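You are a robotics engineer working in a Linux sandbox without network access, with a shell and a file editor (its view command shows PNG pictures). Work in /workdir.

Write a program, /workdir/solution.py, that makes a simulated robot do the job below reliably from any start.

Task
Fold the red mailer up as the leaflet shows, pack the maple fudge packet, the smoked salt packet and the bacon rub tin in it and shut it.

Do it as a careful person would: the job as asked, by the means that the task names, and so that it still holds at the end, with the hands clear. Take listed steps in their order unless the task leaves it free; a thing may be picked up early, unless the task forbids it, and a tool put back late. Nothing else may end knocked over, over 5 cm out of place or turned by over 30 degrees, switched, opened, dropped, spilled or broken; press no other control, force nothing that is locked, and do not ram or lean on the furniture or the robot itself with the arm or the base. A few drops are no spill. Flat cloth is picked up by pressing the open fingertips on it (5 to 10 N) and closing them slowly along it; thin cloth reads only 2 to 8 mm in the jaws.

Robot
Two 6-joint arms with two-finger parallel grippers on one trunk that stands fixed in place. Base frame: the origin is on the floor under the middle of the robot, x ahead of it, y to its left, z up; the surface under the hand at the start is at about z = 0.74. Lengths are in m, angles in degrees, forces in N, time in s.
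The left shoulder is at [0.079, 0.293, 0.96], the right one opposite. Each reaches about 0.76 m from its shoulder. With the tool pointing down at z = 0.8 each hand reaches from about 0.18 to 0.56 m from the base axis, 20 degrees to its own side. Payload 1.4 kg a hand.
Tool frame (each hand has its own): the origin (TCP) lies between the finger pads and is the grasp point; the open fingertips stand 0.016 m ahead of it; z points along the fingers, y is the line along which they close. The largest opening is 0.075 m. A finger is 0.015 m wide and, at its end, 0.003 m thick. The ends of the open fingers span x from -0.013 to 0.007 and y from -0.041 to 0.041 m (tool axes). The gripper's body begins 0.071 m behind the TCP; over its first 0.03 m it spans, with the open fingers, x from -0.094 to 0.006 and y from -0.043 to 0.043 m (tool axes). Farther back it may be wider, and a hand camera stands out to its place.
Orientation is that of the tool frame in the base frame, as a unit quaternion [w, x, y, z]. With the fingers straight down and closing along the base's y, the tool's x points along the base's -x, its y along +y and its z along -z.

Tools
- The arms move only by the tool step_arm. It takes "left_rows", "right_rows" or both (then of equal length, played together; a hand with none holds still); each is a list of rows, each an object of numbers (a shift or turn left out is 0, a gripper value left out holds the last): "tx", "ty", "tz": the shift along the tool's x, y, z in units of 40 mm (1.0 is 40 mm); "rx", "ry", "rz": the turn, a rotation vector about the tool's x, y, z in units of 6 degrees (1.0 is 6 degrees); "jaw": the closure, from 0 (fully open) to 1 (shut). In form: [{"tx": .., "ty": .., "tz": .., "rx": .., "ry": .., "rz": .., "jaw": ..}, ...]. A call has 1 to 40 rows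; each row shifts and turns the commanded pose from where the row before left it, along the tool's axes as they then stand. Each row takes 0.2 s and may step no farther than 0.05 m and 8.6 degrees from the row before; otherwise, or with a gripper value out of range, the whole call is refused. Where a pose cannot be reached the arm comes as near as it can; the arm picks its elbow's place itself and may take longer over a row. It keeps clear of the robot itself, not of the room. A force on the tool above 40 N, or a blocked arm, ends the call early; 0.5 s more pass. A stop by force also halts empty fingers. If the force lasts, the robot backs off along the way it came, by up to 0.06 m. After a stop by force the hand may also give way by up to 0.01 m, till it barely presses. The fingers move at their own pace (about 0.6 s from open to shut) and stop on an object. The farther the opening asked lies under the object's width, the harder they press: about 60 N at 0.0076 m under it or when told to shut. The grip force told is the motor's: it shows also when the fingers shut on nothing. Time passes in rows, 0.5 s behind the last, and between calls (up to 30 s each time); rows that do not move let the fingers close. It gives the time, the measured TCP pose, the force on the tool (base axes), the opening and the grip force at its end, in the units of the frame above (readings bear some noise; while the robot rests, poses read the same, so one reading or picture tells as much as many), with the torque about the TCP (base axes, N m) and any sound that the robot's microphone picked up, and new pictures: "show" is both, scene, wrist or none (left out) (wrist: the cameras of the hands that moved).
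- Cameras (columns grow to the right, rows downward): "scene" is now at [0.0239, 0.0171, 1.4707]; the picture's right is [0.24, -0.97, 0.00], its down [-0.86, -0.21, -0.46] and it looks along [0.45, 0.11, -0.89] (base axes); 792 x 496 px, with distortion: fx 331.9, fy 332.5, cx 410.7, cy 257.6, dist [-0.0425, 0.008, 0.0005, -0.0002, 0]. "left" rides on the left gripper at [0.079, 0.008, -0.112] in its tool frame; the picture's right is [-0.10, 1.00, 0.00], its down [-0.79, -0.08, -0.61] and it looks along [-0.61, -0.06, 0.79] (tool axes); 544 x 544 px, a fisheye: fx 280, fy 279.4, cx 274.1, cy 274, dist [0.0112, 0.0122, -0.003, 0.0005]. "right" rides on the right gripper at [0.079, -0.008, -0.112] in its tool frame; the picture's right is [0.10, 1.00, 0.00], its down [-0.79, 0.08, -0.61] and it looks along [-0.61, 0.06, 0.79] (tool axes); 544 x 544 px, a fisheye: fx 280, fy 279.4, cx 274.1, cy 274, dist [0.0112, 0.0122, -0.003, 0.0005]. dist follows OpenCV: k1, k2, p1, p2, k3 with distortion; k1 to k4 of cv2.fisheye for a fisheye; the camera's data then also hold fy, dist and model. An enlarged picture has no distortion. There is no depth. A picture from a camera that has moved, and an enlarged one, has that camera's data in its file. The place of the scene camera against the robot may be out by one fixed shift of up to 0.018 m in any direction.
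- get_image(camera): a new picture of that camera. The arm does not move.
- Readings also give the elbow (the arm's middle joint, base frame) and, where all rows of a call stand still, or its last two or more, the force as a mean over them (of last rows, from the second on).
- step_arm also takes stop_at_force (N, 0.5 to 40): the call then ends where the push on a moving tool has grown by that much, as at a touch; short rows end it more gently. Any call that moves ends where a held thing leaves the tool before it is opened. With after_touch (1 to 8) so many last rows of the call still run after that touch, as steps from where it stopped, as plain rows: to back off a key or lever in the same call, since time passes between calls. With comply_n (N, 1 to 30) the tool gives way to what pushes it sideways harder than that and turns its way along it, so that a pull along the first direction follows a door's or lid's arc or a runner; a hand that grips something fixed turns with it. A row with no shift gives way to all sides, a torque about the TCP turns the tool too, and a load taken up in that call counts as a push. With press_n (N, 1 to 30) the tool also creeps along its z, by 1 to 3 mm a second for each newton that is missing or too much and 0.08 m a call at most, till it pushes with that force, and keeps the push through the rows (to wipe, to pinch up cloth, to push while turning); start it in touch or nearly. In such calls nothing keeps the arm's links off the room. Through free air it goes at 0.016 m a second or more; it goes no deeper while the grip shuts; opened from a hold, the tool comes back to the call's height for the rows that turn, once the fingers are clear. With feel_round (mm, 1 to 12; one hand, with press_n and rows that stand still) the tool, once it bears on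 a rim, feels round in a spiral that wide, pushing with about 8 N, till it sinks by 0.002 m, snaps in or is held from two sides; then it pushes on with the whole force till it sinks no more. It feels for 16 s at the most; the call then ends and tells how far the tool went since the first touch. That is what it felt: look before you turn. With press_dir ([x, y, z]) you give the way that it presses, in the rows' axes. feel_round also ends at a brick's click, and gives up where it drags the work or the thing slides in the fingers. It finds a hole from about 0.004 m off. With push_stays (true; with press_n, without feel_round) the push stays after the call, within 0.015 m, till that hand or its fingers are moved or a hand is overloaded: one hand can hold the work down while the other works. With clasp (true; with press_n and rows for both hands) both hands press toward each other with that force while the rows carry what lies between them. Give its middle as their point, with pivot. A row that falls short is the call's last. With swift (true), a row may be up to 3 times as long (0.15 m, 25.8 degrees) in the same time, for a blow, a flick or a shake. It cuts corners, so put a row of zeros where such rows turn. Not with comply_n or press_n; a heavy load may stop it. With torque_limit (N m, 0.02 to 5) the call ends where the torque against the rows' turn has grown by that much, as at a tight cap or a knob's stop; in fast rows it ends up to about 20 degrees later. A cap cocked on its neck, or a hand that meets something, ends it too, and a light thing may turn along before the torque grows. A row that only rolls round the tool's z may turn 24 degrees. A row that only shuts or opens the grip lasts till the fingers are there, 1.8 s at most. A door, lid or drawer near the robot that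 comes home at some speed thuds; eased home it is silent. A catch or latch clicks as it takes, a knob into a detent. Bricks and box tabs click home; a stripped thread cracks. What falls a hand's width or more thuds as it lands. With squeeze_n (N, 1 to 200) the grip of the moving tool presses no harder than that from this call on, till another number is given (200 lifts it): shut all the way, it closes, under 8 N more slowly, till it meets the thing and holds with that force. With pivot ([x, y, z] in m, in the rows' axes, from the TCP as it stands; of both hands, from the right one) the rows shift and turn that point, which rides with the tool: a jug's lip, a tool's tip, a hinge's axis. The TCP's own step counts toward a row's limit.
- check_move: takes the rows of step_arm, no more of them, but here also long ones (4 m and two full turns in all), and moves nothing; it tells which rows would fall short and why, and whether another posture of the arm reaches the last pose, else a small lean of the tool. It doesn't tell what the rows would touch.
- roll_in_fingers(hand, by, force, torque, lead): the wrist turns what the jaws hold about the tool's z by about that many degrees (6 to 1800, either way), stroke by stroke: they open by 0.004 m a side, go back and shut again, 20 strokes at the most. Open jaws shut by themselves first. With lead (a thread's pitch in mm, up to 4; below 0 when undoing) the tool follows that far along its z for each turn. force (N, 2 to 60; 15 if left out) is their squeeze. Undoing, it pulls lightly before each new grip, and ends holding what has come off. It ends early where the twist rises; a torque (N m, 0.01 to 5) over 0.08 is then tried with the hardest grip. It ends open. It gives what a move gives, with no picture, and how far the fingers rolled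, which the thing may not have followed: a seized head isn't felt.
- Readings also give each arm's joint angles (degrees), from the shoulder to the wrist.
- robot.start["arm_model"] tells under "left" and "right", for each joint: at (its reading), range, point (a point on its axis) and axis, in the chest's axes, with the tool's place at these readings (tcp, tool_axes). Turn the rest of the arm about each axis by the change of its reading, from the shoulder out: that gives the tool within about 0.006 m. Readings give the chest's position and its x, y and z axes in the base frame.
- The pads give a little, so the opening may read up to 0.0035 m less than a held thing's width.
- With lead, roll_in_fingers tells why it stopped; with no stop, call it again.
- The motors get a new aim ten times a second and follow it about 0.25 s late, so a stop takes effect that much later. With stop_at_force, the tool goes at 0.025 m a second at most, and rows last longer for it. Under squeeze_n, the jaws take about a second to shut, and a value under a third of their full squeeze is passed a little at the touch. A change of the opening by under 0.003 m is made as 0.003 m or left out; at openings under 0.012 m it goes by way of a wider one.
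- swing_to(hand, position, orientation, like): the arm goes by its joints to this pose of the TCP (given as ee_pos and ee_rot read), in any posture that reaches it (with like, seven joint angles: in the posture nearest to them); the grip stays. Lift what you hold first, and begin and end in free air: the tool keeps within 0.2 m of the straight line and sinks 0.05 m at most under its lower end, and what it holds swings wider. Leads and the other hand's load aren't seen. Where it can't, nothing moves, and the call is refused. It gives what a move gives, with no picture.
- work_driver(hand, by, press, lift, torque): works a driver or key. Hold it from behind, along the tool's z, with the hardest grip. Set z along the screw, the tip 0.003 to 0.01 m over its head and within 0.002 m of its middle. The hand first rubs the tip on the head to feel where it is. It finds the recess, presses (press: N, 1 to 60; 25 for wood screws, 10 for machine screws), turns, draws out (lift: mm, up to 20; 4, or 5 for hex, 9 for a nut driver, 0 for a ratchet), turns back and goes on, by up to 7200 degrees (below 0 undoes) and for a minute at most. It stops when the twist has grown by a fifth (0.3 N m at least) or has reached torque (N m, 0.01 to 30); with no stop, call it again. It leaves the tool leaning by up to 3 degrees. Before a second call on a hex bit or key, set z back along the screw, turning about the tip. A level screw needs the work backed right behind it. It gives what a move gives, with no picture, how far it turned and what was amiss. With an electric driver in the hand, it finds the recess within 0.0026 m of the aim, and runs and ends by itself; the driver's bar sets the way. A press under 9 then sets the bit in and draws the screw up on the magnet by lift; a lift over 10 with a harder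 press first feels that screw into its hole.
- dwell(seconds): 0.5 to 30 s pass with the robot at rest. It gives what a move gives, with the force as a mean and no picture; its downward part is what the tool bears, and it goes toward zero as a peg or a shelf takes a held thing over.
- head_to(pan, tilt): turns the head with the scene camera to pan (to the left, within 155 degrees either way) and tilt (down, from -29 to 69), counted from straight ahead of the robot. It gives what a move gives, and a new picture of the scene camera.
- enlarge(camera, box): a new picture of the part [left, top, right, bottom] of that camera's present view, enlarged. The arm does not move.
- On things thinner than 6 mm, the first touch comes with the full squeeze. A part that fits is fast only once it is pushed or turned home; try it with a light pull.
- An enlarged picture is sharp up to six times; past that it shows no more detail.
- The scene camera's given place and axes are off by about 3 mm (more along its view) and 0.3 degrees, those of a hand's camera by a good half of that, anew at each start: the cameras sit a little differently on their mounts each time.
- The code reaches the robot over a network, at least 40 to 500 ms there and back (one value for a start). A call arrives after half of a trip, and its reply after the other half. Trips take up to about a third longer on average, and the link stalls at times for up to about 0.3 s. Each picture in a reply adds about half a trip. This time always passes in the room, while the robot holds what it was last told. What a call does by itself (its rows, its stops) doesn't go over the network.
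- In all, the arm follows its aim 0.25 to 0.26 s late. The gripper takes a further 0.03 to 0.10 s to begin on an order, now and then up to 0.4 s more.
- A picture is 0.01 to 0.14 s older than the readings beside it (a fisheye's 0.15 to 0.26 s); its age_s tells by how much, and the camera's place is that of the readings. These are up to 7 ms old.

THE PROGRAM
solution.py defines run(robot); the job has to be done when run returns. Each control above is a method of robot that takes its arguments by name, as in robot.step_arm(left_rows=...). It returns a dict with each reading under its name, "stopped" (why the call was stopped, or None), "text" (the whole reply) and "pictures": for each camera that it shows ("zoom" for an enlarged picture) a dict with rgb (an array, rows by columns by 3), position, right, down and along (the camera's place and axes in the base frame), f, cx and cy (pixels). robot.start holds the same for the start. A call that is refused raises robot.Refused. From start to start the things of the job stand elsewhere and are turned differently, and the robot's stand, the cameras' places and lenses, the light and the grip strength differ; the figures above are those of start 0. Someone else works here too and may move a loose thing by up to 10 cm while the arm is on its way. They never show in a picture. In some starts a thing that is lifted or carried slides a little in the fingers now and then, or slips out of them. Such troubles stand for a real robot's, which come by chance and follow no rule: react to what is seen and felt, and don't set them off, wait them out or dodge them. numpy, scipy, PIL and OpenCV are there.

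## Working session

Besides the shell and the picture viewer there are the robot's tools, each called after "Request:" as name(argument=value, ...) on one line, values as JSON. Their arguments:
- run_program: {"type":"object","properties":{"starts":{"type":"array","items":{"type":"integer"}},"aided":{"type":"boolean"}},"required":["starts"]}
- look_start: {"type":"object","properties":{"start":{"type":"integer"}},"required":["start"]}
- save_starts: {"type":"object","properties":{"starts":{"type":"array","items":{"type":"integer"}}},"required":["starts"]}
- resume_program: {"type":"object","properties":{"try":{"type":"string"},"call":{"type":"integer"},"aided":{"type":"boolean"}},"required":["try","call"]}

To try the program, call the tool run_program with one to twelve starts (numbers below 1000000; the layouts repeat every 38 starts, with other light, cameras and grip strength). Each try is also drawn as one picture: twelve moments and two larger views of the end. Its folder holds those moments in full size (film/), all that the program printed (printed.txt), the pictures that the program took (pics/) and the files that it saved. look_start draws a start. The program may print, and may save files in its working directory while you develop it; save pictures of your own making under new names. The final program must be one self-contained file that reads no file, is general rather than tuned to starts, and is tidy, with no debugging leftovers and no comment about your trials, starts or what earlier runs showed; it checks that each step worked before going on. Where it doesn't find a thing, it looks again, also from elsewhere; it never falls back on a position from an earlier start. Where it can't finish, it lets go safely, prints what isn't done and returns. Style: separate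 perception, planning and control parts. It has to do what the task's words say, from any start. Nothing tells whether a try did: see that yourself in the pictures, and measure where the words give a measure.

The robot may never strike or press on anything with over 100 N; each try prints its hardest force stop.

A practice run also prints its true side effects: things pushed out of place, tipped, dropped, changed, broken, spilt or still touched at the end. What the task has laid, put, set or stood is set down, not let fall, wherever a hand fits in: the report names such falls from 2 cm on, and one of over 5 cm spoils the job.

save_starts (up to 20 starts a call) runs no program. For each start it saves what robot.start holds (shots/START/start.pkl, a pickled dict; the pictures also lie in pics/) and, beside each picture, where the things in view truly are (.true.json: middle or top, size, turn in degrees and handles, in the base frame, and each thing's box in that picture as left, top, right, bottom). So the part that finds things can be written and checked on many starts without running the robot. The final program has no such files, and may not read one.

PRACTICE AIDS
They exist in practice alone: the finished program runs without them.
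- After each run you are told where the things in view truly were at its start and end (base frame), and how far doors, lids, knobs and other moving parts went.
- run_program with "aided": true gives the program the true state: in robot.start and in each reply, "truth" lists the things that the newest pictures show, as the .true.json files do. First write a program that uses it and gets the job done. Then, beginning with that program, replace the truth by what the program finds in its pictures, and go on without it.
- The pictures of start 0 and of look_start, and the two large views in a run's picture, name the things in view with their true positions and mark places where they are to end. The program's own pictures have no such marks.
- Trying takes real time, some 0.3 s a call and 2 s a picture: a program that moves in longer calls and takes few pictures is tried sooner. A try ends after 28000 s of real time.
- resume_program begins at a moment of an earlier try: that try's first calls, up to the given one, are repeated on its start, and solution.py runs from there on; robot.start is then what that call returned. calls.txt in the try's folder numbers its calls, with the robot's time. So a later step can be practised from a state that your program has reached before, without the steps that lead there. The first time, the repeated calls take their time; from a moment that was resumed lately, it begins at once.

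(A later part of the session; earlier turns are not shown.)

```bash
cd /workdir/dev; cat src/00_head.py src/10_model.py src/20_control.py
```

```text
"""Folds the red mailer, packs the two packets and the tin in it and shuts it.

Lengths are in millimetres, angles in degrees and forces in newtons. The world frame is the
robot's base frame, lifted to the table top. The mailer's frame lies under the middle of its
bottom, with x to the right, y toward the lid and z up. A hand's frame is the tool frame, moved
to the ends of the fingers.
"""
import cv2
import numpy as np
from scipy.spatial.transform import Rotation

HANDS = ("left", "right")
TABLE_HEIGHT = 740.0
X, Y, Z = np.eye(3)


class Failure(Exception):
    """A step of the job could not be done."""


# ==========================================================================================
# Geometry
# ==========================================================================================

def vec(*values):
    return np.array(values, float)


def norm(v):
    return float(np.linalg.norm(v))


def unit(v):
    return np.asarray(v, float) / norm(v)


def sin(degrees):
    return np.sin(np.radians(degrees))


def cos(degrees):
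    return np.cos(np.radians(degrees))


def tan(degrees):
    return np.tan(np.radians(degrees))


def wrap(degrees):
    return (degrees + 180.0) % 360.0 - 180.0


def bearing(v):
    return float(np.degrees(np.arctan2(v[1], v[0])))


def cross(a, b):
    return a[..., [1, 2, 0]] * b[..., [2, 0, 1]] - a[..., [2, 0, 1]] * b[..., [1, 2, 0]]


def skew(v):
    return np.array([[0.0, -v[2], v[1]], [v[2], 0.0, -v[0]], [-v[1], v[0], 0.0]])


def rot_exp(w):
    """Rotation matrix of a rotation vector in radians."""
    angle = float(np.sqrt(w[0] * w[0] + w[1] * w[1] + w[2] * w[2]))
    if angle < 1e-12:
        return np.eye(3)
    k = skew(np.asarray(w) / angle)
    return np.eye(3) + np.sin(angle) * k + (1 - np.cos(angle)) * (k @ k)


def rot_log(R):
    """Rotation vector in radians of a rotation matrix."""
    v = np.array([R[2, 1] - R[1, 2], R[0, 2] - R[2, 0], R[1, 0] - R[0, 1]]) / 2
    sine, cosine = norm(v), (np.trace(R) - 1) / 2
    if cosine < -0.99:
        return Rotation.from_matrix(R).as_rotvec()
    return v if sine < 1e-9 else v * np.arctan2(sine, cosine) / sine


def turn(axis, degrees):
    return rot_exp(unit(axis) * np.radians(degrees))


def world_point(metres):
    """A point given in the robot's base frame, in the world frame."""
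    return np.asarray(metres, float) * 1000 - TABLE_HEIGHT * Z


class Pose:
    """A rigid frame: origin p and axes R."""

    def __init__(self, p=(0, 0, 0), R=None):
        self.p = np.asarray(p, float)
        self.R = np.eye(3) if R is None else R

    @staticmethod
    def flat(x, y, yaw):
        return Pose((x, y, 0), turn(Z, yaw))

    @staticmethod
    def hinged(point, axis, degrees):
        """The motion that turns about an axis through a point."""
        R = turn(axis, degrees)
        return Pose(point - R @ point, R)

    @property
    def yaw(self):
        return bearing(self.R[:, 0])

    def __matmul__(self, other):
        return Pose(self.p + self.R @ other.p, self.R @ other.R)

    def __call__(self, points):
        return np.asarray(points, float) @ self.R.T + self.p

    def inverse(self):
        return Pose(-self.R.T @ self.p, self.R.T)

    def shifted(self, shift):
        return Pose(self.p + shift, self.R)

    def nudged(self, twist):
        """Shifted by twist[:3] and turned about its own origin by twist[3:] (radians)."""
        return Pose(self.p + twist[:3], rot_exp(twist[3:]) @ self.R)

    def twist_to(self, other):
        return np.r_[other.p - self.p, rot_log(other.R @ self.R.T)]


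# ==========================================================================================
# Models of the mailer and of the robot
# ==========================================================================================

CARD = 2.6
CREASE_TORQUE = 1.8  # N mm for each mm of a crease that is being bent
LEFT, RIGHT = -1, 1
SIDE_NAME = {LEFT: "left", RIGHT: "right"}


class Panel:
    """A stiff part of the blank: its outline as it lies flat, and the crease that carries it."""

    def __init__(self, parent, hinge, outward, outline):
        self.parent = parent
        self.hinge = vec(*hinge, CARD / 2)
        self.outward = vec(*outward, 0)
        self.axis = cross(self.outward, Z)
        outline = np.array(outline, float)
        if np.sum(outline[:, 0] * np.roll(outline[:, 1], -1) - outline[:, 1] * np.roll(outline[:, 0], -1)) < 0:
            outline = outline[::-1]
        self.outline = np.c_[outline, np.full(len(outline), CARD / 2)]
        self.torque = CREASE_TORQUE * np.ptp(self.outline @ self.axis)


def mailer_panels():
    """The panels of the blank, each after the one that it hangs on."""
    def across(half):
        return half + [(-x, y) for x, y in half[::-1] if x]

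    def along(half):
        return half + [(x, -y) for x, y in half[::-1]]

    panels = {
        "bottom": Panel(None, (0, 0), (1, 0), across([(98.3, -56.5), (98.3, 56.5)])),
        "front wall": Panel("bottom", (0, -56.5), (0, -1), across(
            [(0, -108.5), (6, -110.5), (9.5, -115), (10, -119), (95.3, -119), (95.3, -56.5)])),
        "back wall": Panel("bottom", (0, 56.5), (0, 1), across([(95.3, 56.5), (95.3, 119.6)])),
        "lid": Panel("back wall", (0, 119.6), (0, 1), across([(87.6, 119.6), (87.6, 229.3)])),
        "tuck flap": Panel("lid", (0, 229.3), (0, 1), across(
            [(82.7, 229.3), (82.7, 263), (81, 271.5), (76.3, 278.7), (69, 283.5), (60.7, 285.2)])),
    }
    ear = [(95, 59.5), (143.5, 59.5), (147.5, 63.5), (147.5, 101.7), (122.5, 115.3), (95, 117.3)]
    wing = [(87.3, 121.5), (97, 123), (106, 127.5), (115, 134), (124, 143.5), (141.3, 168),
            (141.3, 203), (87.3, 222)]
    right_half = {
        "front ear": ("front wall", (95, -88), [(x, -y) for x, y in ear]),
        "back ear": ("back wall", (95, 88), ear),
        "outer wall": ("bottom", (98.3, 0), along([(98.3, 58), (161.4, 58)])),
        "wall top": ("outer wall", (161.4, 0), along([(161.4, 54), (168.1, 54)])),
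        "inner wall": ("wall top", (168.1, 0), along([(168.1, 53.7), (230.4, 50.8)])),
        "lid wing": ("lid", (87.3, 175), wing),
    }
    for side, prefix in SIDE_NAME.items():
        for name, (parent, hinge, outline) in right_half.items():
            parent = f"{prefix} {parent}" if parent in right_half else parent
            panels[f"{prefix} {name}"] = Panel(parent, (side * hinge[0], hinge[1]), (side, 0),
                                               [(side * x, y) for x, y in outline])
    return panels


PANELS = mailer_panels()
CREASES = [name for name in PANELS if name != "bottom"]


def part(side, name):
    return f"{SIDE_NAME[side]} {name}"


def fold(angles):
    """For each panel, the motion that takes it from the flat blank to its folded place."""
    motions = {"bottom": Pose()}
    for name in CREASES:
        panel, angle = PANELS[name], angles.get(name, 0.0)
        motions[name] = motions[panel.parent]
        if angle:
            motions[name] = motions[name] @ Pose.hinged(panel.hinge, panel.axis, angle)
    return motions


class Chain:
    """Kinematics of one arm as its motors read it. Joint angles are in radians."""

    JOINTS = [0, 1, 3, 4, 5, 6]
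    FINGER_END = 16.0

    def __init__(self, model, chest):
        self.q0 = np.radians(model["at"])[self.JOINTS]
        self.limits = np.radians(model["range"])[self.JOINTS]
        self.points = chest(np.array(model["point"])[self.JOINTS] * 1000)
        self.axes = np.array([chest.R @ unit(model["axis"][i]) for i in self.JOINTS])
        axes = Rotation.from_matrix(np.array(model["tool_axes"]).T).as_matrix()
        self.hand = chest @ Pose(np.array(model["tcp"]) * 1000, axes) @ Pose(self.FINGER_END * Z)
        self._k = np.array([skew(axis) for axis in self.axes])
        self._kk = self._k @ self._k

    def links(self, q):
        """The hand's pose, and a point on each joint's axis with the axis itself."""
        d = (q - self.q0)[:, None, None]
        turns = np.eye(3) + np.sin(d) * self._k + (1 - np.cos(d)) * self._kk
        R, t = np.eye(3), np.zeros(3)
        axes, points = np.empty((6, 3)), np.empty((6, 3))
        for i in range(6):
            axes[i], points[i] = R @ self.axes[i], R @ self.points[i] + t
            R = R @ turns[i]
            t = points[i] - R @ self.points[i]
        return Pose(t, R) @ self.hand, points, axes

    def forward(self, q):
        """The hand's pose and its Jacobian."""
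        hand, points, axes = self.links(q)
        return hand, np.vstack([cross(axes, hand.p - points).T, axes.T])

    def inverse(self, goal, q, forward=None, margin=0.0):
        """The joint angles that come nearest to the goal from the guess q, and the miss."""
        forward = forward or self.forward
        weight = vec(1, 1, 1, 100, 100, 100)
        low, high = self.limits[:, 0] + margin, self.limits[:, 1] - margin
        q = np.clip(q, low, high)
        for _ in range(40):
            hand, J = forward(q)
            error, J = hand.twist_to(goal) * weight, J * weight[:, None]
            slope = J.T @ error
            J = J * ~((q <= low) & (slope < 0) | (q >= high) & (slope > 0))
            step = np.linalg.solve(J.T @ J + (10 + 2 * norm(error)) * np.eye(6), J.T @ error)
            size = np.abs(step).max()
            if size < 2e-5:
                break
            q = np.clip(q + step * min(1.0, 0.4 / size), low, high)
        return q, norm(error)

    def guess(self, goal):
        """An elbow-up posture from which the inverse kinematics find the goal."""
        azimuth = np.radians(bearing(goal.p - self.points[0]))
        if self.axes[0][2] < 0:
            azimuth = -azimuth
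        return np.r_[azimuth, np.radians([40, 85, 55, 90, 0])]


# ==========================================================================================
# Control
# ==========================================================================================

OPEN = 75.0


class Blocked(Failure):
    """The robot ended a motion early."""


class Way:
    """A point of a hand's path: its pose, the force that it is to exert there and its opening."""

    def __init__(self, pose, force=(0, 0, 0), width=None):
        self.pose, self.force, self.width = pose, np.asarray(force, float), width


class Arm:
    """One arm. It turns paths into rows that allow for its soft and sticky joints."""

    STIFFNESS = vec(80, 80, 80, 10, 10, 10) * 1000
    DEAD_BAND = np.radians([0.35, 1.5, 0.95, 0.8, 0.8, 0.8])
    LIMIT_MARGIN = np.radians(2.0)
    FINGER_SPHERES = [(0, 1.5, -6, 8), (-4, 3, -17, 12), (-11, 4, -33, 18), (-6, 8, -55, 17), (-34, 8, -58, 22),
                      (-12, 10, -76, 21), (-42, 10, -78, 21), (-72, 10, -80, 21)]
    GRIPPER_SPHERES = [(x, y, -102, 27) for x in (-16, -44, -72) for y in (-22, 22)] + [
        (-44, 0, -135, 36), (-44, 0, -170, 36), (15, 0, -138, 15), (38, 0, -138, 15), (60, 0, -138, 15),
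        (89, 0, -140, 24)]

    def __init__(self, name, start):
        self.name = name
        chest = Pose(world_point(start["chest position"]), np.array(start["chest axes"]).T)
        self.chain = Chain(start["arm_model"][name], chest)
        self.joint_offsets, self.stand = np.zeros(6), Pose()
        self.bands = np.array([self.DEAD_BAND, self.DEAD_BAND])
        self.read(start)
        self.restart()
        self.width_sent = self.width

    def read(self, reply):
        w, x, y, z = reply[f"{self.name}_ee_rot"]
        tool = Pose(world_point(reply[f"{self.name}_ee_pos"]), Rotation.from_quat([x, y, z, w]).as_matrix())
        self.reading = tool @ Pose(Chain.FINGER_END * Z)
        joints = np.radians(reply[f"{self.name}_joint angles"])[Chain.JOINTS]
        self.q = self.chain.inverse(self.reading, joints)[0]
        self.width = reply[f"{self.name}_width"] * 1000
        self.sensed_force = np.array(reply[f"{self.name}_contact_force"], float)

    def restart(self):
        """Take the pose that is read as the one that is commanded."""
        self.aim, self.aim_q, self.goal_q = self.reading, self.q, self.q
        self.heading, self.force = np.zeros(6), np.zeros(3)

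    def forward(self, q):
        """The hand's true pose at these joint readings, and its Jacobian."""
        hand, J = self.chain.forward(q + self.joint_offsets)
        return self.stand @ hand, J

    @property
    def pose(self):
        return self.forward(self.q)[0]

    @property
    def goal(self):
        return self.forward(self.goal_q)[0]

    def solve(self, pose, q=None):
        """Joint readings for a true pose, and by how much they miss it."""
        return self.chain.inverse(pose, self.chain.guess(pose) if q is None else q, self.forward, self.LIMIT_MARGIN)

    def spheres(self, q=None, width=None):
        """Centres and radii of spheres that cover the arm and its gripper."""
        hand, points, _ = self.chain.links((self.q if q is None else q) + self.joint_offsets)
        half = (self.width if width is None else width) / 2
        gripper = [(x, side * (half + y), z, r) for side in (-1, 1) for x, y, z, r in self.FINGER_SPHERES]
        gripper = np.array(gripper + self.GRIPPER_SPHERES)
        centres, radii = [hand(gripper[:, :3])], [gripper[:, 3]]
        for joint, count, radius in ((1, 6, 50), (2, 7, 44), (3, 2, 40), (4, 2, 38)):
            centres.append(np.linspace(points[joint], points[joint + 1], count))
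            radii.append(np.full(count, radius))
        return self.stand(np.vstack(centres)), np.concatenate(radii)

    def rows_along(self, ways, step, swing):
        """Rows for straight lines from way to way, at most `step` mm and `swing` degrees each."""
        rows, pose, force, width = [], self.goal, self.force, self.width_sent
        for way in ways:
            twist, end_width = pose.twist_to(way.pose), width if way.width is None else way.width
            count = int(max(norm(twist[:3]) / step, np.degrees(norm(twist[3:])) / swing,
                            norm(way.force - force) / 5, abs(end_width - width) / 25) + 0.99) or 1
            for share in np.arange(1, count + 1) / count:
                q = self.solve(pose.nudged(twist * share), self.goal_q)[0]
                rows += self._rows_to(q, force + (way.force - force) * share)
                self._set_width(rows[-1], width + (end_width - width) * share, share == 1)
            pose, force, width = way.pose, way.force, end_width
        return rows

    def rows_by_joints(self, ways, step, swing):
        """Rows for a journey through free air, on which the joints turn evenly."""
        rows = []
        for way in ways:
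            first, last = self.goal_q, self.solve(way.pose)[0]
            shift = norm(way.pose.p - self.goal.p)
            count = int(max(shift / step, np.degrees(np.abs(last - first).max()) / swing)) + 1
            begin = len(rows)
            for share in np.arange(1, count + 1) / count:
                rows += self._rows_to(first + (last - first) * share, way.force)
            if way.width is not None:
                self._set_width(rows[begin], way.width, True)
        return rows

    def _set_width(self, row, width, exact):
        if abs(width - self.width_sent) > (0.01 if exact else 3.5):
            self.width_sent = width
            row["jaw"] = float(np.clip(1 - width / OPEN, 0, 1))

    def _rows_to(self, q, force):
        """Aim beyond q by the joints' dead bands and by what the force bends them."""
        self.heading = np.clip(self.heading + (q - self.goal_q) / np.radians(0.15), -1, 1)
        self.goal_q, self.force = q, force
        bend = self.chain.forward(q)[1][:3].T @ force / self.STIFFNESS
        aim_q = q + bend + self.heading * np.where(self.heading > 0, *self.bands)
        self.aim_q = np.clip(aim_q, *self.chain.limits.T)
        aim = self.chain.forward(self.aim_q)[0]
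        to_tool = Pose(-Chain.FINGER_END * Z)
        change = (self.aim @ to_tool).inverse() @ aim @ to_tool
        self.aim = aim
        spin = rot_log(change.R)
        count = int(max(norm(change.p) / 49, np.degrees(norm(spin)) / 8.5)) + 1
        rows = []
        for i in range(count):
            shift = rot_exp(spin * i / count).T @ change.p
            values = np.r_[shift / 40, np.degrees(spin) / 6] / count
            rows.append(dict(zip(("tx", "ty", "tz", "rx", "ry", "rz"), values.tolist())))
        return rows

    def learn_dead_bands(self):
        """At rest in free air, each joint trails its aim by its dead band."""
        trail = (self.aim_q - self.q) * self.heading
        for i in np.flatnonzero(np.abs(self.heading) == 1):
            band = self.bands[int(self.heading[i] < 0)]
            band[i] += 0.6 * (np.clip(trail[i], 0.2 * self.DEAD_BAND[i], 2 * self.DEAD_BAND[i]) - band[i])


class Body:
    """The robot: moves the two arms together and keeps their readings."""

    def __init__(self, robot):
        self.robot = robot
        self.arms = {name: Arm(name, robot.start) for name in HANDS}
        self.heard = ""

    def move(self, paths, step=12.0, swing=5.0, rest=1):
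        """Lead each hand in straight lines along its ways, then rest for some rows."""
        self._play({hand: self.arms[hand].rows_along(ways, step, swing) for hand, ways in paths.items()}, rest)

    def travel(self, paths, step=35.0, swing=7.0, rest=2):
        """Take each hand through free air to its ways."""
        self._play({hand: self.arms[hand].rows_by_joints(ways, step, swing) for hand, ways in paths.items()}, rest)
        if rest >= 2:
            for hand in paths:
                self.arms[hand].learn_dead_bands()

    def wait(self, seconds):
        self._note(self.robot.dwell(seconds=seconds))

    def _play(self, rows, rest):
        count = max(map(len, rows.values())) + rest
        rows = {hand: own + [{}] * (count - len(own)) for hand, own in rows.items()}
        for first in range(0, count, 40):
            reply = self.robot.step_arm(**{f"{hand}_rows": own[first:first + 40] for hand, own in rows.items()})
            self._note(reply)
            if reply["stopped"]:
                for hand in rows:
                    self.arms[hand].restart()
                raise Blocked(reply["stopped"])

    def _note(self, reply):
        self.heard += reply["text"]
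        for arm in self.arms.values():
            arm.read(reply)
```

```bash
cd /workdir/dev; cat src/30_vision.py src/35_sight.py
```

```text
# ==========================================================================================
# Perception: pictures, and the fit of the mailer's model to them
# ==========================================================================================

RED = 0.23


class Picture:
    """One picture with its lens, and the camera's place as the robot gives it."""

    def __init__(self, camera, data):
        self.camera, self.data = camera, data
        self.given = Pose(world_point(data["position"]), np.stack([data["right"], data["down"], data["along"]], 1))
        self.pose = self.given
        self.focal = vec(data["f"], data.get("fy", data["f"]))
        self.centre = vec(data["cx"], data["cy"])
        self.rgb = cv2.GaussianBlur(data["rgb"].astype(np.float32), (0, 0), 0.8)
        self.size = vec(*self.rgb.shape[1::-1])
        total = self.rgb.sum(2)
        self.redness = (self.rgb[..., 0] - self.rgb[..., 1]) / (total + 15)
        self.shade = np.log(total + 15)

    def project(self, points):
        local = (points - self.pose.p) @ self.pose.R
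        radius, depth = np.hypot(local[..., 0], local[..., 1]) + 1e-9, local[..., 2]
        k = self.data.get("dist", np.zeros(4))
        if self.data.get("model") == "fisheye":
            angle = np.arctan2(radius, depth)
            scale = angle * np.polyval([k[3], k[2], k[1], k[0], 1], angle ** 2) / radius
        else:
            depth = np.maximum(depth, 1.0)
            scale = np.polyval([k[1], k[0], 1], np.minimum(radius / depth, 2) ** 2) / depth
        return local[..., :2] * scale[..., None] * self.focal + self.centre

    def contains(self, pixels, margin=3):
        inside = ((pixels > margin) & (pixels < self.size - 1 - margin)).all(-1)
        if self.data.get("model") == "fisheye":
            inside &= np.linalg.norm(pixels - self.centre, axis=-1) < 1.07 * self.focal[0]
        return inside

    @staticmethod
    def sample(image, pixels):
        pixels = pixels.astype(np.float32)
        return cv2.remap(image, pixels[..., 0], pixels[..., 1], cv2.INTER_LINEAR, borderMode=cv2.BORDER_REPLICATE)


def inside_outline(points, outline):
    """Which of the points lie inside the polygon, going by x and y."""
    a, b = outline, np.roll(outline, -1, 0)
    x, y = points[:, None, 0], points[:, None, 1]
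    crossing = a[:, 0] + (y - a[:, 1]) * (b[:, 0] - a[:, 0]) / (b[:, 1] - a[:, 1] + 1e-9)
    return (((a[:, 1] > y) != (b[:, 1] > y)) & (x < crossing)).sum(1) % 2 == 1


def first_hits(eye, rays, places):
    """How far each ray goes till it meets a panel, and that panel's normal."""
    distance, normal = np.full(len(rays), np.inf), np.zeros_like(rays)
    for name, place in places.items():
        outline = PANELS[name].outline
        origin, local = place.inverse()(eye), rays @ place.R
        reach = (CARD / 2 - origin[2]) / (local[:, 2] + 1e-12)
        points = origin + local * reach[:, None]
        near = (points[:, :2] > outline[:, :2].min(0)) & (points[:, :2] < outline[:, :2].max(0))
        hit = np.flatnonzero(near.all(1) & (reach > 0) & (reach < distance))
        hit = hit[inside_outline(points[hit], outline)]
        distance[hit], normal[hit] = reach[hit], place.R[:, 2]
    return distance, normal


def hidden_by(spheres, eye, points):
    """Which of the points the eye cannot see for the spheres."""
    centres, radii = spheres
    distance = np.linalg.norm(points - eye, axis=1)
    along = (points - eye) / distance[:, None] @ (centres - eye).T
    off = np.sum((centres - eye) ** 2, 1) - along ** 2
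    around_eye = np.linalg.norm(centres - eye, axis=1) < radii + 20
    return ((off < radii ** 2) & (along > 0) & (along < distance[:, None]) & ~around_eye).any(1)


def outline_samples(outline, spacing=4.0):
    """Points along a polygon's sides, clear of its corners, and the outward normals there."""
    points, normals = [], []
    for a, b in zip(outline, np.roll(outline, -1, 0)):
        count = int(norm(b - a) / spacing) - 1
        if count > 0:
            points += list(np.linspace(a, b, count + 2)[1:-1])
            normals += [unit(cross(b - a, Z))] * count
    return np.array(points), np.array(normals)


EDGE_SAMPLES = {name: outline_samples(panel.outline) for name, panel in PANELS.items()}


class Edges:
    """The points on the panels' edges that a picture should show."""

    def __init__(self, picture, places, spheres, names=PANELS):
        eye = picture.pose.p
        points = np.vstack([places[name](EDGE_SAMPLES[name][0]) for name in names])
        outward = np.vstack([EDGE_SAMPLES[name][1] @ places[name].R.T for name in names])
        counts = [len(EDGE_SAMPLES[name][0]) for name in names]
        normal = np.repeat([places[name].R[:, 2] for name in names], counts, 0)
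        panel = np.repeat(list(names), counts)

        distance = np.linalg.norm(points - eye, axis=1)
        rays = (points - eye) / distance[:, None]
        away = cross(rays, cross(outward, normal))
        facing = np.linalg.norm(away, axis=1)
        away *= (np.sign(np.sum(away * outward, 1)) / (facing + 1e-9))[:, None]
        rim = normal * np.sign(np.sum(normal * away, 1))[:, None] * CARD / 2
        beside = points + rim + 2.5 * away - eye
        behind, behind_normal = first_hits(eye, beside / np.linalg.norm(beside, axis=1)[:, None], places)
        on_red = np.isfinite(behind)
        same_face = (np.abs(np.sum(behind_normal * normal, 1)) > 0.8) & (behind < distance + 14)
        seen = (first_hits(eye, rays, places)[0] > distance - 5) & (behind > distance - 12) & ~same_face
        points = points + rim * ~on_red[:, None]
        seen &= (facing > 0.3) & picture.contains(picture.project(points), 6) & ~hidden_by(spheres, eye, points)

        self.points, self.on_red, self.panel = points[seen], on_red[seen], panel[seen]
        self.pixels = picture.project(self.points)
        slopes = np.stack([picture.project(self.points + 0.05 * axis) - self.pixels for axis in (X, Y, Z)], 2) / 0.05
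        along = np.einsum("nij,nj->ni", slopes, cross(outward, normal)[seen])
        across = along[:, ::-1] * [1, -1] / (np.linalg.norm(along, axis=1)[:, None] + 1e-12)
        self.across = across * np.sign(np.einsum("ni,nij,nj->n", across, slopes, away[seen]))[:, None]
        self.gradient = np.einsum("ni,nij->nj", self.across, slopes)
        self.scale = np.linalg.norm(self.gradient, axis=1)

    def responses(self, picture, reach):
        """How well an edge of the expected kind shows at offsets across each point's edge."""
        offsets = np.arange(-reach - 3, reach + 3.1, 0.5)
        pixels = self.pixels[:, None] + offsets[:, None] * self.across[:, None]
        redness, shade = picture.sample(picture.redness, pixels), picture.sample(picture.shade, pixels)
        inner, outer = redness[:, :-12] > RED, redness[:, 12:] > RED
        rim = (redness[:, 4:-8] - redness[:, 8:-4]) * (inner & ~outer) / 0.15
        step = np.abs(shade[:, 4:-8] - shade[:, 8:-4]) * (inner & outer) / 0.15
        response = np.where(self.on_red[:, None], step, rim) * picture.contains(pixels[:, 6:-6])
        return offsets[6:-6], response

    def find(self, picture, reach):
        """For each point the offset of the best edge within its reach, and whether there is one."""
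        offsets, response = self.responses(picture, int(reach.max()) + 1)
        peak = np.zeros_like(response, bool)
        peak[:, 1:-1] = (response[:, 1:-1] >= response[:, :-2]) & (response[:, 1:-1] > response[:, 2:])
        nearness = np.exp(-0.5 * (offsets / reach[:, None]) ** 2) * (np.abs(offsets) <= reach[:, None])
        score = np.sqrt(np.clip(response, 0, 2)) * nearness * (peak & (response > 0.35))
        rows, best = np.arange(len(score)), np.clip(score.argmax(1), 1, len(offsets) - 2)
        before, at, after = (response[rows, best + i] for i in (-1, 0, 1))
        fraction = np.clip(0.5 * (before - after) / np.minimum(before - 2 * at + after, -1e-6), -1, 1)
        return offsets[best] + 0.5 * fraction, score.max(1) > 0


class Tracker:
    """One estimate of the mailer's place and creases and of the errors of cameras and arms.

    The state holds, in millimetres and radians: the mailer's x, y and yaw; its crease angles;
    the scene camera's error; for each arm the offsets of its joints, of its stand and of its
    camera; and the play in the joints of the arm that took the newest picture.
    """

    PLACE, SCENE, PLAY = slice(0, 3), slice(19, 25), slice(61, 67)
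    CREASE = {name: 3 + i for i, name in enumerate(CREASES)}
    JOINTS = {"left": slice(25, 31), "right": slice(43, 49)}
    STAND = {"left": slice(31, 37), "right": slice(49, 55)}
    MOUNT = {"left": slice(37, 43), "right": slice(55, 61)}
    PLAY_SPREAD = np.radians(0.12)
    STAND_PIVOT = vec(400, 0, 0)
    ENOUGH = 0.55

    def __init__(self, arms):
        self.arms = arms
        arm = np.r_[[np.radians(1.8)] * 6, [1.5] * 3, [0.004] * 3, [1.2] * 3, [0.003] * 3]
        spread = np.r_[100, 100, 1, [0.01] * len(CREASES), [9] * 3, [0.006] * 3, arm, arm, [self.PLAY_SPREAD] * 6]
        self.state, self.cover = np.zeros(len(spread)), np.diag(spread ** 2)

    @property
    def place(self):
        x, y, yaw = self.state[self.PLACE]
        return Pose.flat(x, y, np.degrees(yaw))

    @property
    def angles(self):
        return {name: float(np.degrees(self.state[i])) for name, i in self.CREASE.items()}

    def spread(self, crease):
        return float(np.degrees(np.sqrt(self.cover[self.CREASE[crease], self.CREASE[crease]])))

    def panel_places(self, angles=None):
        place = self.place
        return {name: place @ motion for name, motion in fold(angles or self.angles).items()}

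    def spheres(self):
        centres, radii = zip(*(arm.spheres() for arm in self.arms.values()))
        return np.vstack(centres), np.concatenate(radii)

    def _forget(self, index, value, spread):
        self.cover[index, :] = self.cover[:, index] = 0
        self.state[index], self.cover[index, index] = value, spread ** 2

    def expect_place(self, place, shift, swing):
        for i, (value, spread) in enumerate(zip((*place.p[:2], np.radians(place.yaw)),
                                                (shift, shift, np.radians(swing)))):
            self._forget(i, value, spread)

    def expect_angle(self, crease, angle, spread):
        self._forget(self.CREASE[crease], np.radians(angle), np.radians(spread))

    def loosen(self, shift=2.0, swing=1.0, bend=1.0):
        """Allow for small motions since the last picture."""
        self.cover[:19, :19] += np.diag(np.r_[shift, shift, np.radians(swing), [np.radians(bend)] * 16] ** 2)

    def place_camera(self, picture):
        """Set the picture's camera, and the arms, to where the estimate has them."""
        for hand, arm in self.arms.items():
            arm.joint_offsets = self.state[self.JOINTS[hand]].copy()
            arm.stand = Pose(self.STAND_PIVOT).nudged(self.state[self.STAND[hand]]) @ Pose(-self.STAND_PIVOT)
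        if picture.camera == "scene":
            picture.pose = picture.given.nudged(self.state[self.SCENE])
        else:
            arm = self.arms[picture.camera]
            mount = arm.reading.inverse() @ picture.given @ Pose().nudged(self.state[self.MOUNT[arm.name]])
            picture.pose = arm.forward(arm.q + self.state[self.PLAY])[0] @ mount

    def _jacobian(self, picture, edges, places):
        """How each edge point's offset in the picture changes with the state."""
        g, points = edges.gradient, edges.points
        H = np.zeros((len(points), len(self.state)))

        def about(pivot):
            return cross(points - pivot, g)

        H[:, :2], H[:, 2] = g[:, :2], about(self.place.p)[:, 2]
        carried = {name: edges.panel == name for name in PANELS}
        for name in CREASES[::-1]:
            panel, place = PANELS[name], places[name]
            H[:, self.CREASE[name]] = about(place(panel.hinge)) @ (place.R @ panel.axis) * carried[name]
            carried[panel.parent] = carried[panel.parent] | carried[name]
        if picture.camera == "scene":
            H[:, self.SCENE] = -np.c_[g, about(picture.pose.p)]
            return H
        hand, arm = picture.camera, self.arms[picture.camera]
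        _, pivots, axes = arm.chain.links(arm.q + arm.joint_offsets)
        H[:, self.JOINTS[hand]] = H[:, self.PLAY] = -np.stack([about(p) @ a for p, a in zip(pivots, axes)], 1)
        H[:, self.STAND[hand]] = -np.c_[g, about(self.STAND_PIVOT)]
        H[:, self.MOUNT[hand]] = -np.c_[g @ picture.pose.R, about(picture.pose.p) @ picture.pose.R]
        return H

    def fit(self, picture):
        """Fit the estimate to a picture. Gives the share of the expected edges that it shows.

        The estimate stays as it was where too few of them are found.
        """
        for index in range(self.PLAY.start, self.PLAY.stop):
            self._forget(index, 0.0, self.PLAY_SPREAD)
        prior, information = self.state.copy(), np.linalg.inv(self.cover)
        spheres, share = self.spheres(), 0.0
        for trust in (2.5, 1.6, 1.0, 0.5, 0.25, 0.1, 0.0):
            self.place_camera(picture)
            places = self.panel_places()
            edges = Edges(picture, places, spheres)
            if len(edges.points) < 40:
                share = 0.0
                break
            H = self._jacobian(picture, edges, places)
            noise = np.hypot(0.5, np.where(edges.on_red, 1.2, 0.4) * edges.scale)
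            reach = np.clip(trust * np.sqrt(np.sum(H @ self.cover * H, 1)) + 2.5 * noise, 2, 50)
            offsets, found = edges.find(picture, reach)
            step = np.zeros(len(prior))
            for width in (1.0, 0.7, 0.5, 0.35, 0.3):
                misfit = (offsets - H @ step) / np.maximum(width * reach, noise)
                weight = found / (1 + misfit ** 2) ** 2 / (3 * noise) ** 2
                posterior = information + (H.T * weight) @ H
                step = np.linalg.solve(posterior, H.T @ (weight * offsets) + information @ (prior - self.state))
            self.state = self.state + step
            share = float(np.mean((found & (np.abs(offsets - H @ step) < 2 * noise))[~edges.on_red]))
        if share > self.ENOUGH:
            self.cover = np.linalg.inv(posterior)
        else:
            self.state = prior
        self.state[self.PLAY] = 0
        self.place_camera(picture)
        return share


class TopView:
    """A grid on the table's plane; its rows run along x and its columns along y."""

    CELL = 4.0
    ORIGIN = vec(-100, -800)
    SHAPE = (290, 400)

    @classmethod
    def points(cls, height=0.0):
        rows, columns = np.indices(cls.SHAPE)
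        return np.dstack([cls.ORIGIN[0] + cls.CELL * rows, cls.ORIGIN[1] + cls.CELL * columns,
                          np.full(cls.SHAPE, height)])

    @classmethod
    def mask(cls, polygons):
        mask = np.zeros(cls.SHAPE, np.uint8)
        for polygon in polygons:
            corners = (polygon[:, :2] - cls.ORIGIN) / cls.CELL
            cv2.fillPoly(mask, [np.round(corners[:, ::-1] * 16).astype(np.int32)], 1, shift=4)
        return mask

    @classmethod
    def seen(cls, picture, spheres, height=0.0):
        """Which cells the picture shows, clear of the arms."""
        points = cls.points(height)
        hidden = hidden_by(spheres, picture.pose.p, points[::2, ::2].reshape(-1, 3))
        hidden = hidden.reshape(cls.SHAPE[0] // 2, -1).repeat(2, 0).repeat(2, 1)
        return picture.contains(picture.project(points)) & ~hidden


def disc(radius):
    return cv2.getStructuringElement(cv2.MORPH_ELLIPSE, (2 * radius + 1, 2 * radius + 1))


def match_mailer(picture, spheres, angles, around, swings):
    """Where the mailer's outline, turned by one of the swings, best fits the red in a picture."""
    eye = picture.pose.p
    red = picture.sample(picture.redness, picture.project(TopView.points())) > RED
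    evidence = (np.where(red, 1, -1) * TopView.seen(picture, spheres)).astype(np.float32)
    outlines = [motion(PANELS[name].outline) for name, motion in fold(angles).items()]
    best = (-1.0, around)
    for swing in swings:
        place = Pose.flat(*around.p[:2], around.yaw + swing)
        corners = [place(outline) for outline in outlines]
        inside = TopView.mask([eye + (c - eye) * (eye[2] / (eye[2] - c[:, 2:])) for c in corners])
        inside = cv2.morphologyEx(inside, cv2.MORPH_CLOSE, disc(1))
        fringe = cv2.dilate(inside, disc(5))
        left, top, width, height = cv2.boundingRect(fringe)
        template = (2.0 * inside - fringe)[top:top + height, left:left + width].astype(np.float32)
        scores = cv2.matchTemplate(evidence, template, cv2.TM_CCORR) / fringe.sum()
        _, score, _, (column, row) = cv2.minMaxLoc(scores)
        if score > best[0]:
            best = (score, place.shifted(TopView.CELL * vec(row - top, column - left, 0)))
    return best


class Sight:
    """Takes the pictures and keeps the estimate of the mailer up to date."""

    def __init__(self, robot, arms):
        self.robot, self.tracker = robot, Tracker(arms)
        self.overview = None

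    def picture(self, camera):
        picture = Picture(camera, self.robot.get_image(camera=camera)["pictures"][camera])
        self.tracker.place_camera(picture)
        if camera == "scene":
            self.overview = picture
        return picture

    def close_up(self, points, margin=10):
        """An enlarged picture of the scene around these points."""
        self.tracker.place_camera(self.overview)
        pixels, size = self.overview.project(points), self.overview.size
        low, high = pixels.min(0) - margin, pixels.max(0) + margin
        half = size / 2 * np.clip(((high - low) / size).max(), 1 / 6, 1)
        middle = np.clip((low + high) / 2, half, size - half)
        box = [int(v) for v in (*(middle - half), *(middle + half))]
        picture = Picture("scene", self.robot.enlarge(camera="scene", box=box)["pictures"]["zoom"])
        self.tracker.place_camera(picture)
        return picture

    def mailer_picture(self):
        places = self.tracker.panel_places()
        return self.close_up(np.vstack([place(PANELS[name].outline) for name, place in places.items()]))

    def find_mailer(self):
        """Search the whole table for the mailer as it is folded now."""
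        picture, tracker = self.picture("scene"), self.tracker
        spheres, place = tracker.spheres(), Pose.flat(400, 0, 0)
        for swings in (np.arange(0, 360, 6), np.arange(-6, 7, 2), np.arange(-2, 3)):
            score, place = match_mailer(picture, spheres, tracker.angles, place, swings)
        if score < 0.3:
            return False
        tracker.expect_place(place, 10, 3)
        return tracker.fit(picture) > Tracker.ENOUGH and tracker.fit(self.mailer_picture()) > Tracker.ENOUGH

    def look(self, camera, shift=2.0, swing=1.0):
        """Refine the estimate with one picture; search anew if the mailer is not where it was."""
        self.tracker.loosen(shift, swing)
        picture = self.mailer_picture() if camera == "scene" else self.picture(camera)
        if self.tracker.fit(picture) > Tracker.ENOUGH:
            return True
        return self.find_mailer() and (camera == "scene" or self.tracker.fit(picture) > Tracker.ENOUGH)
```

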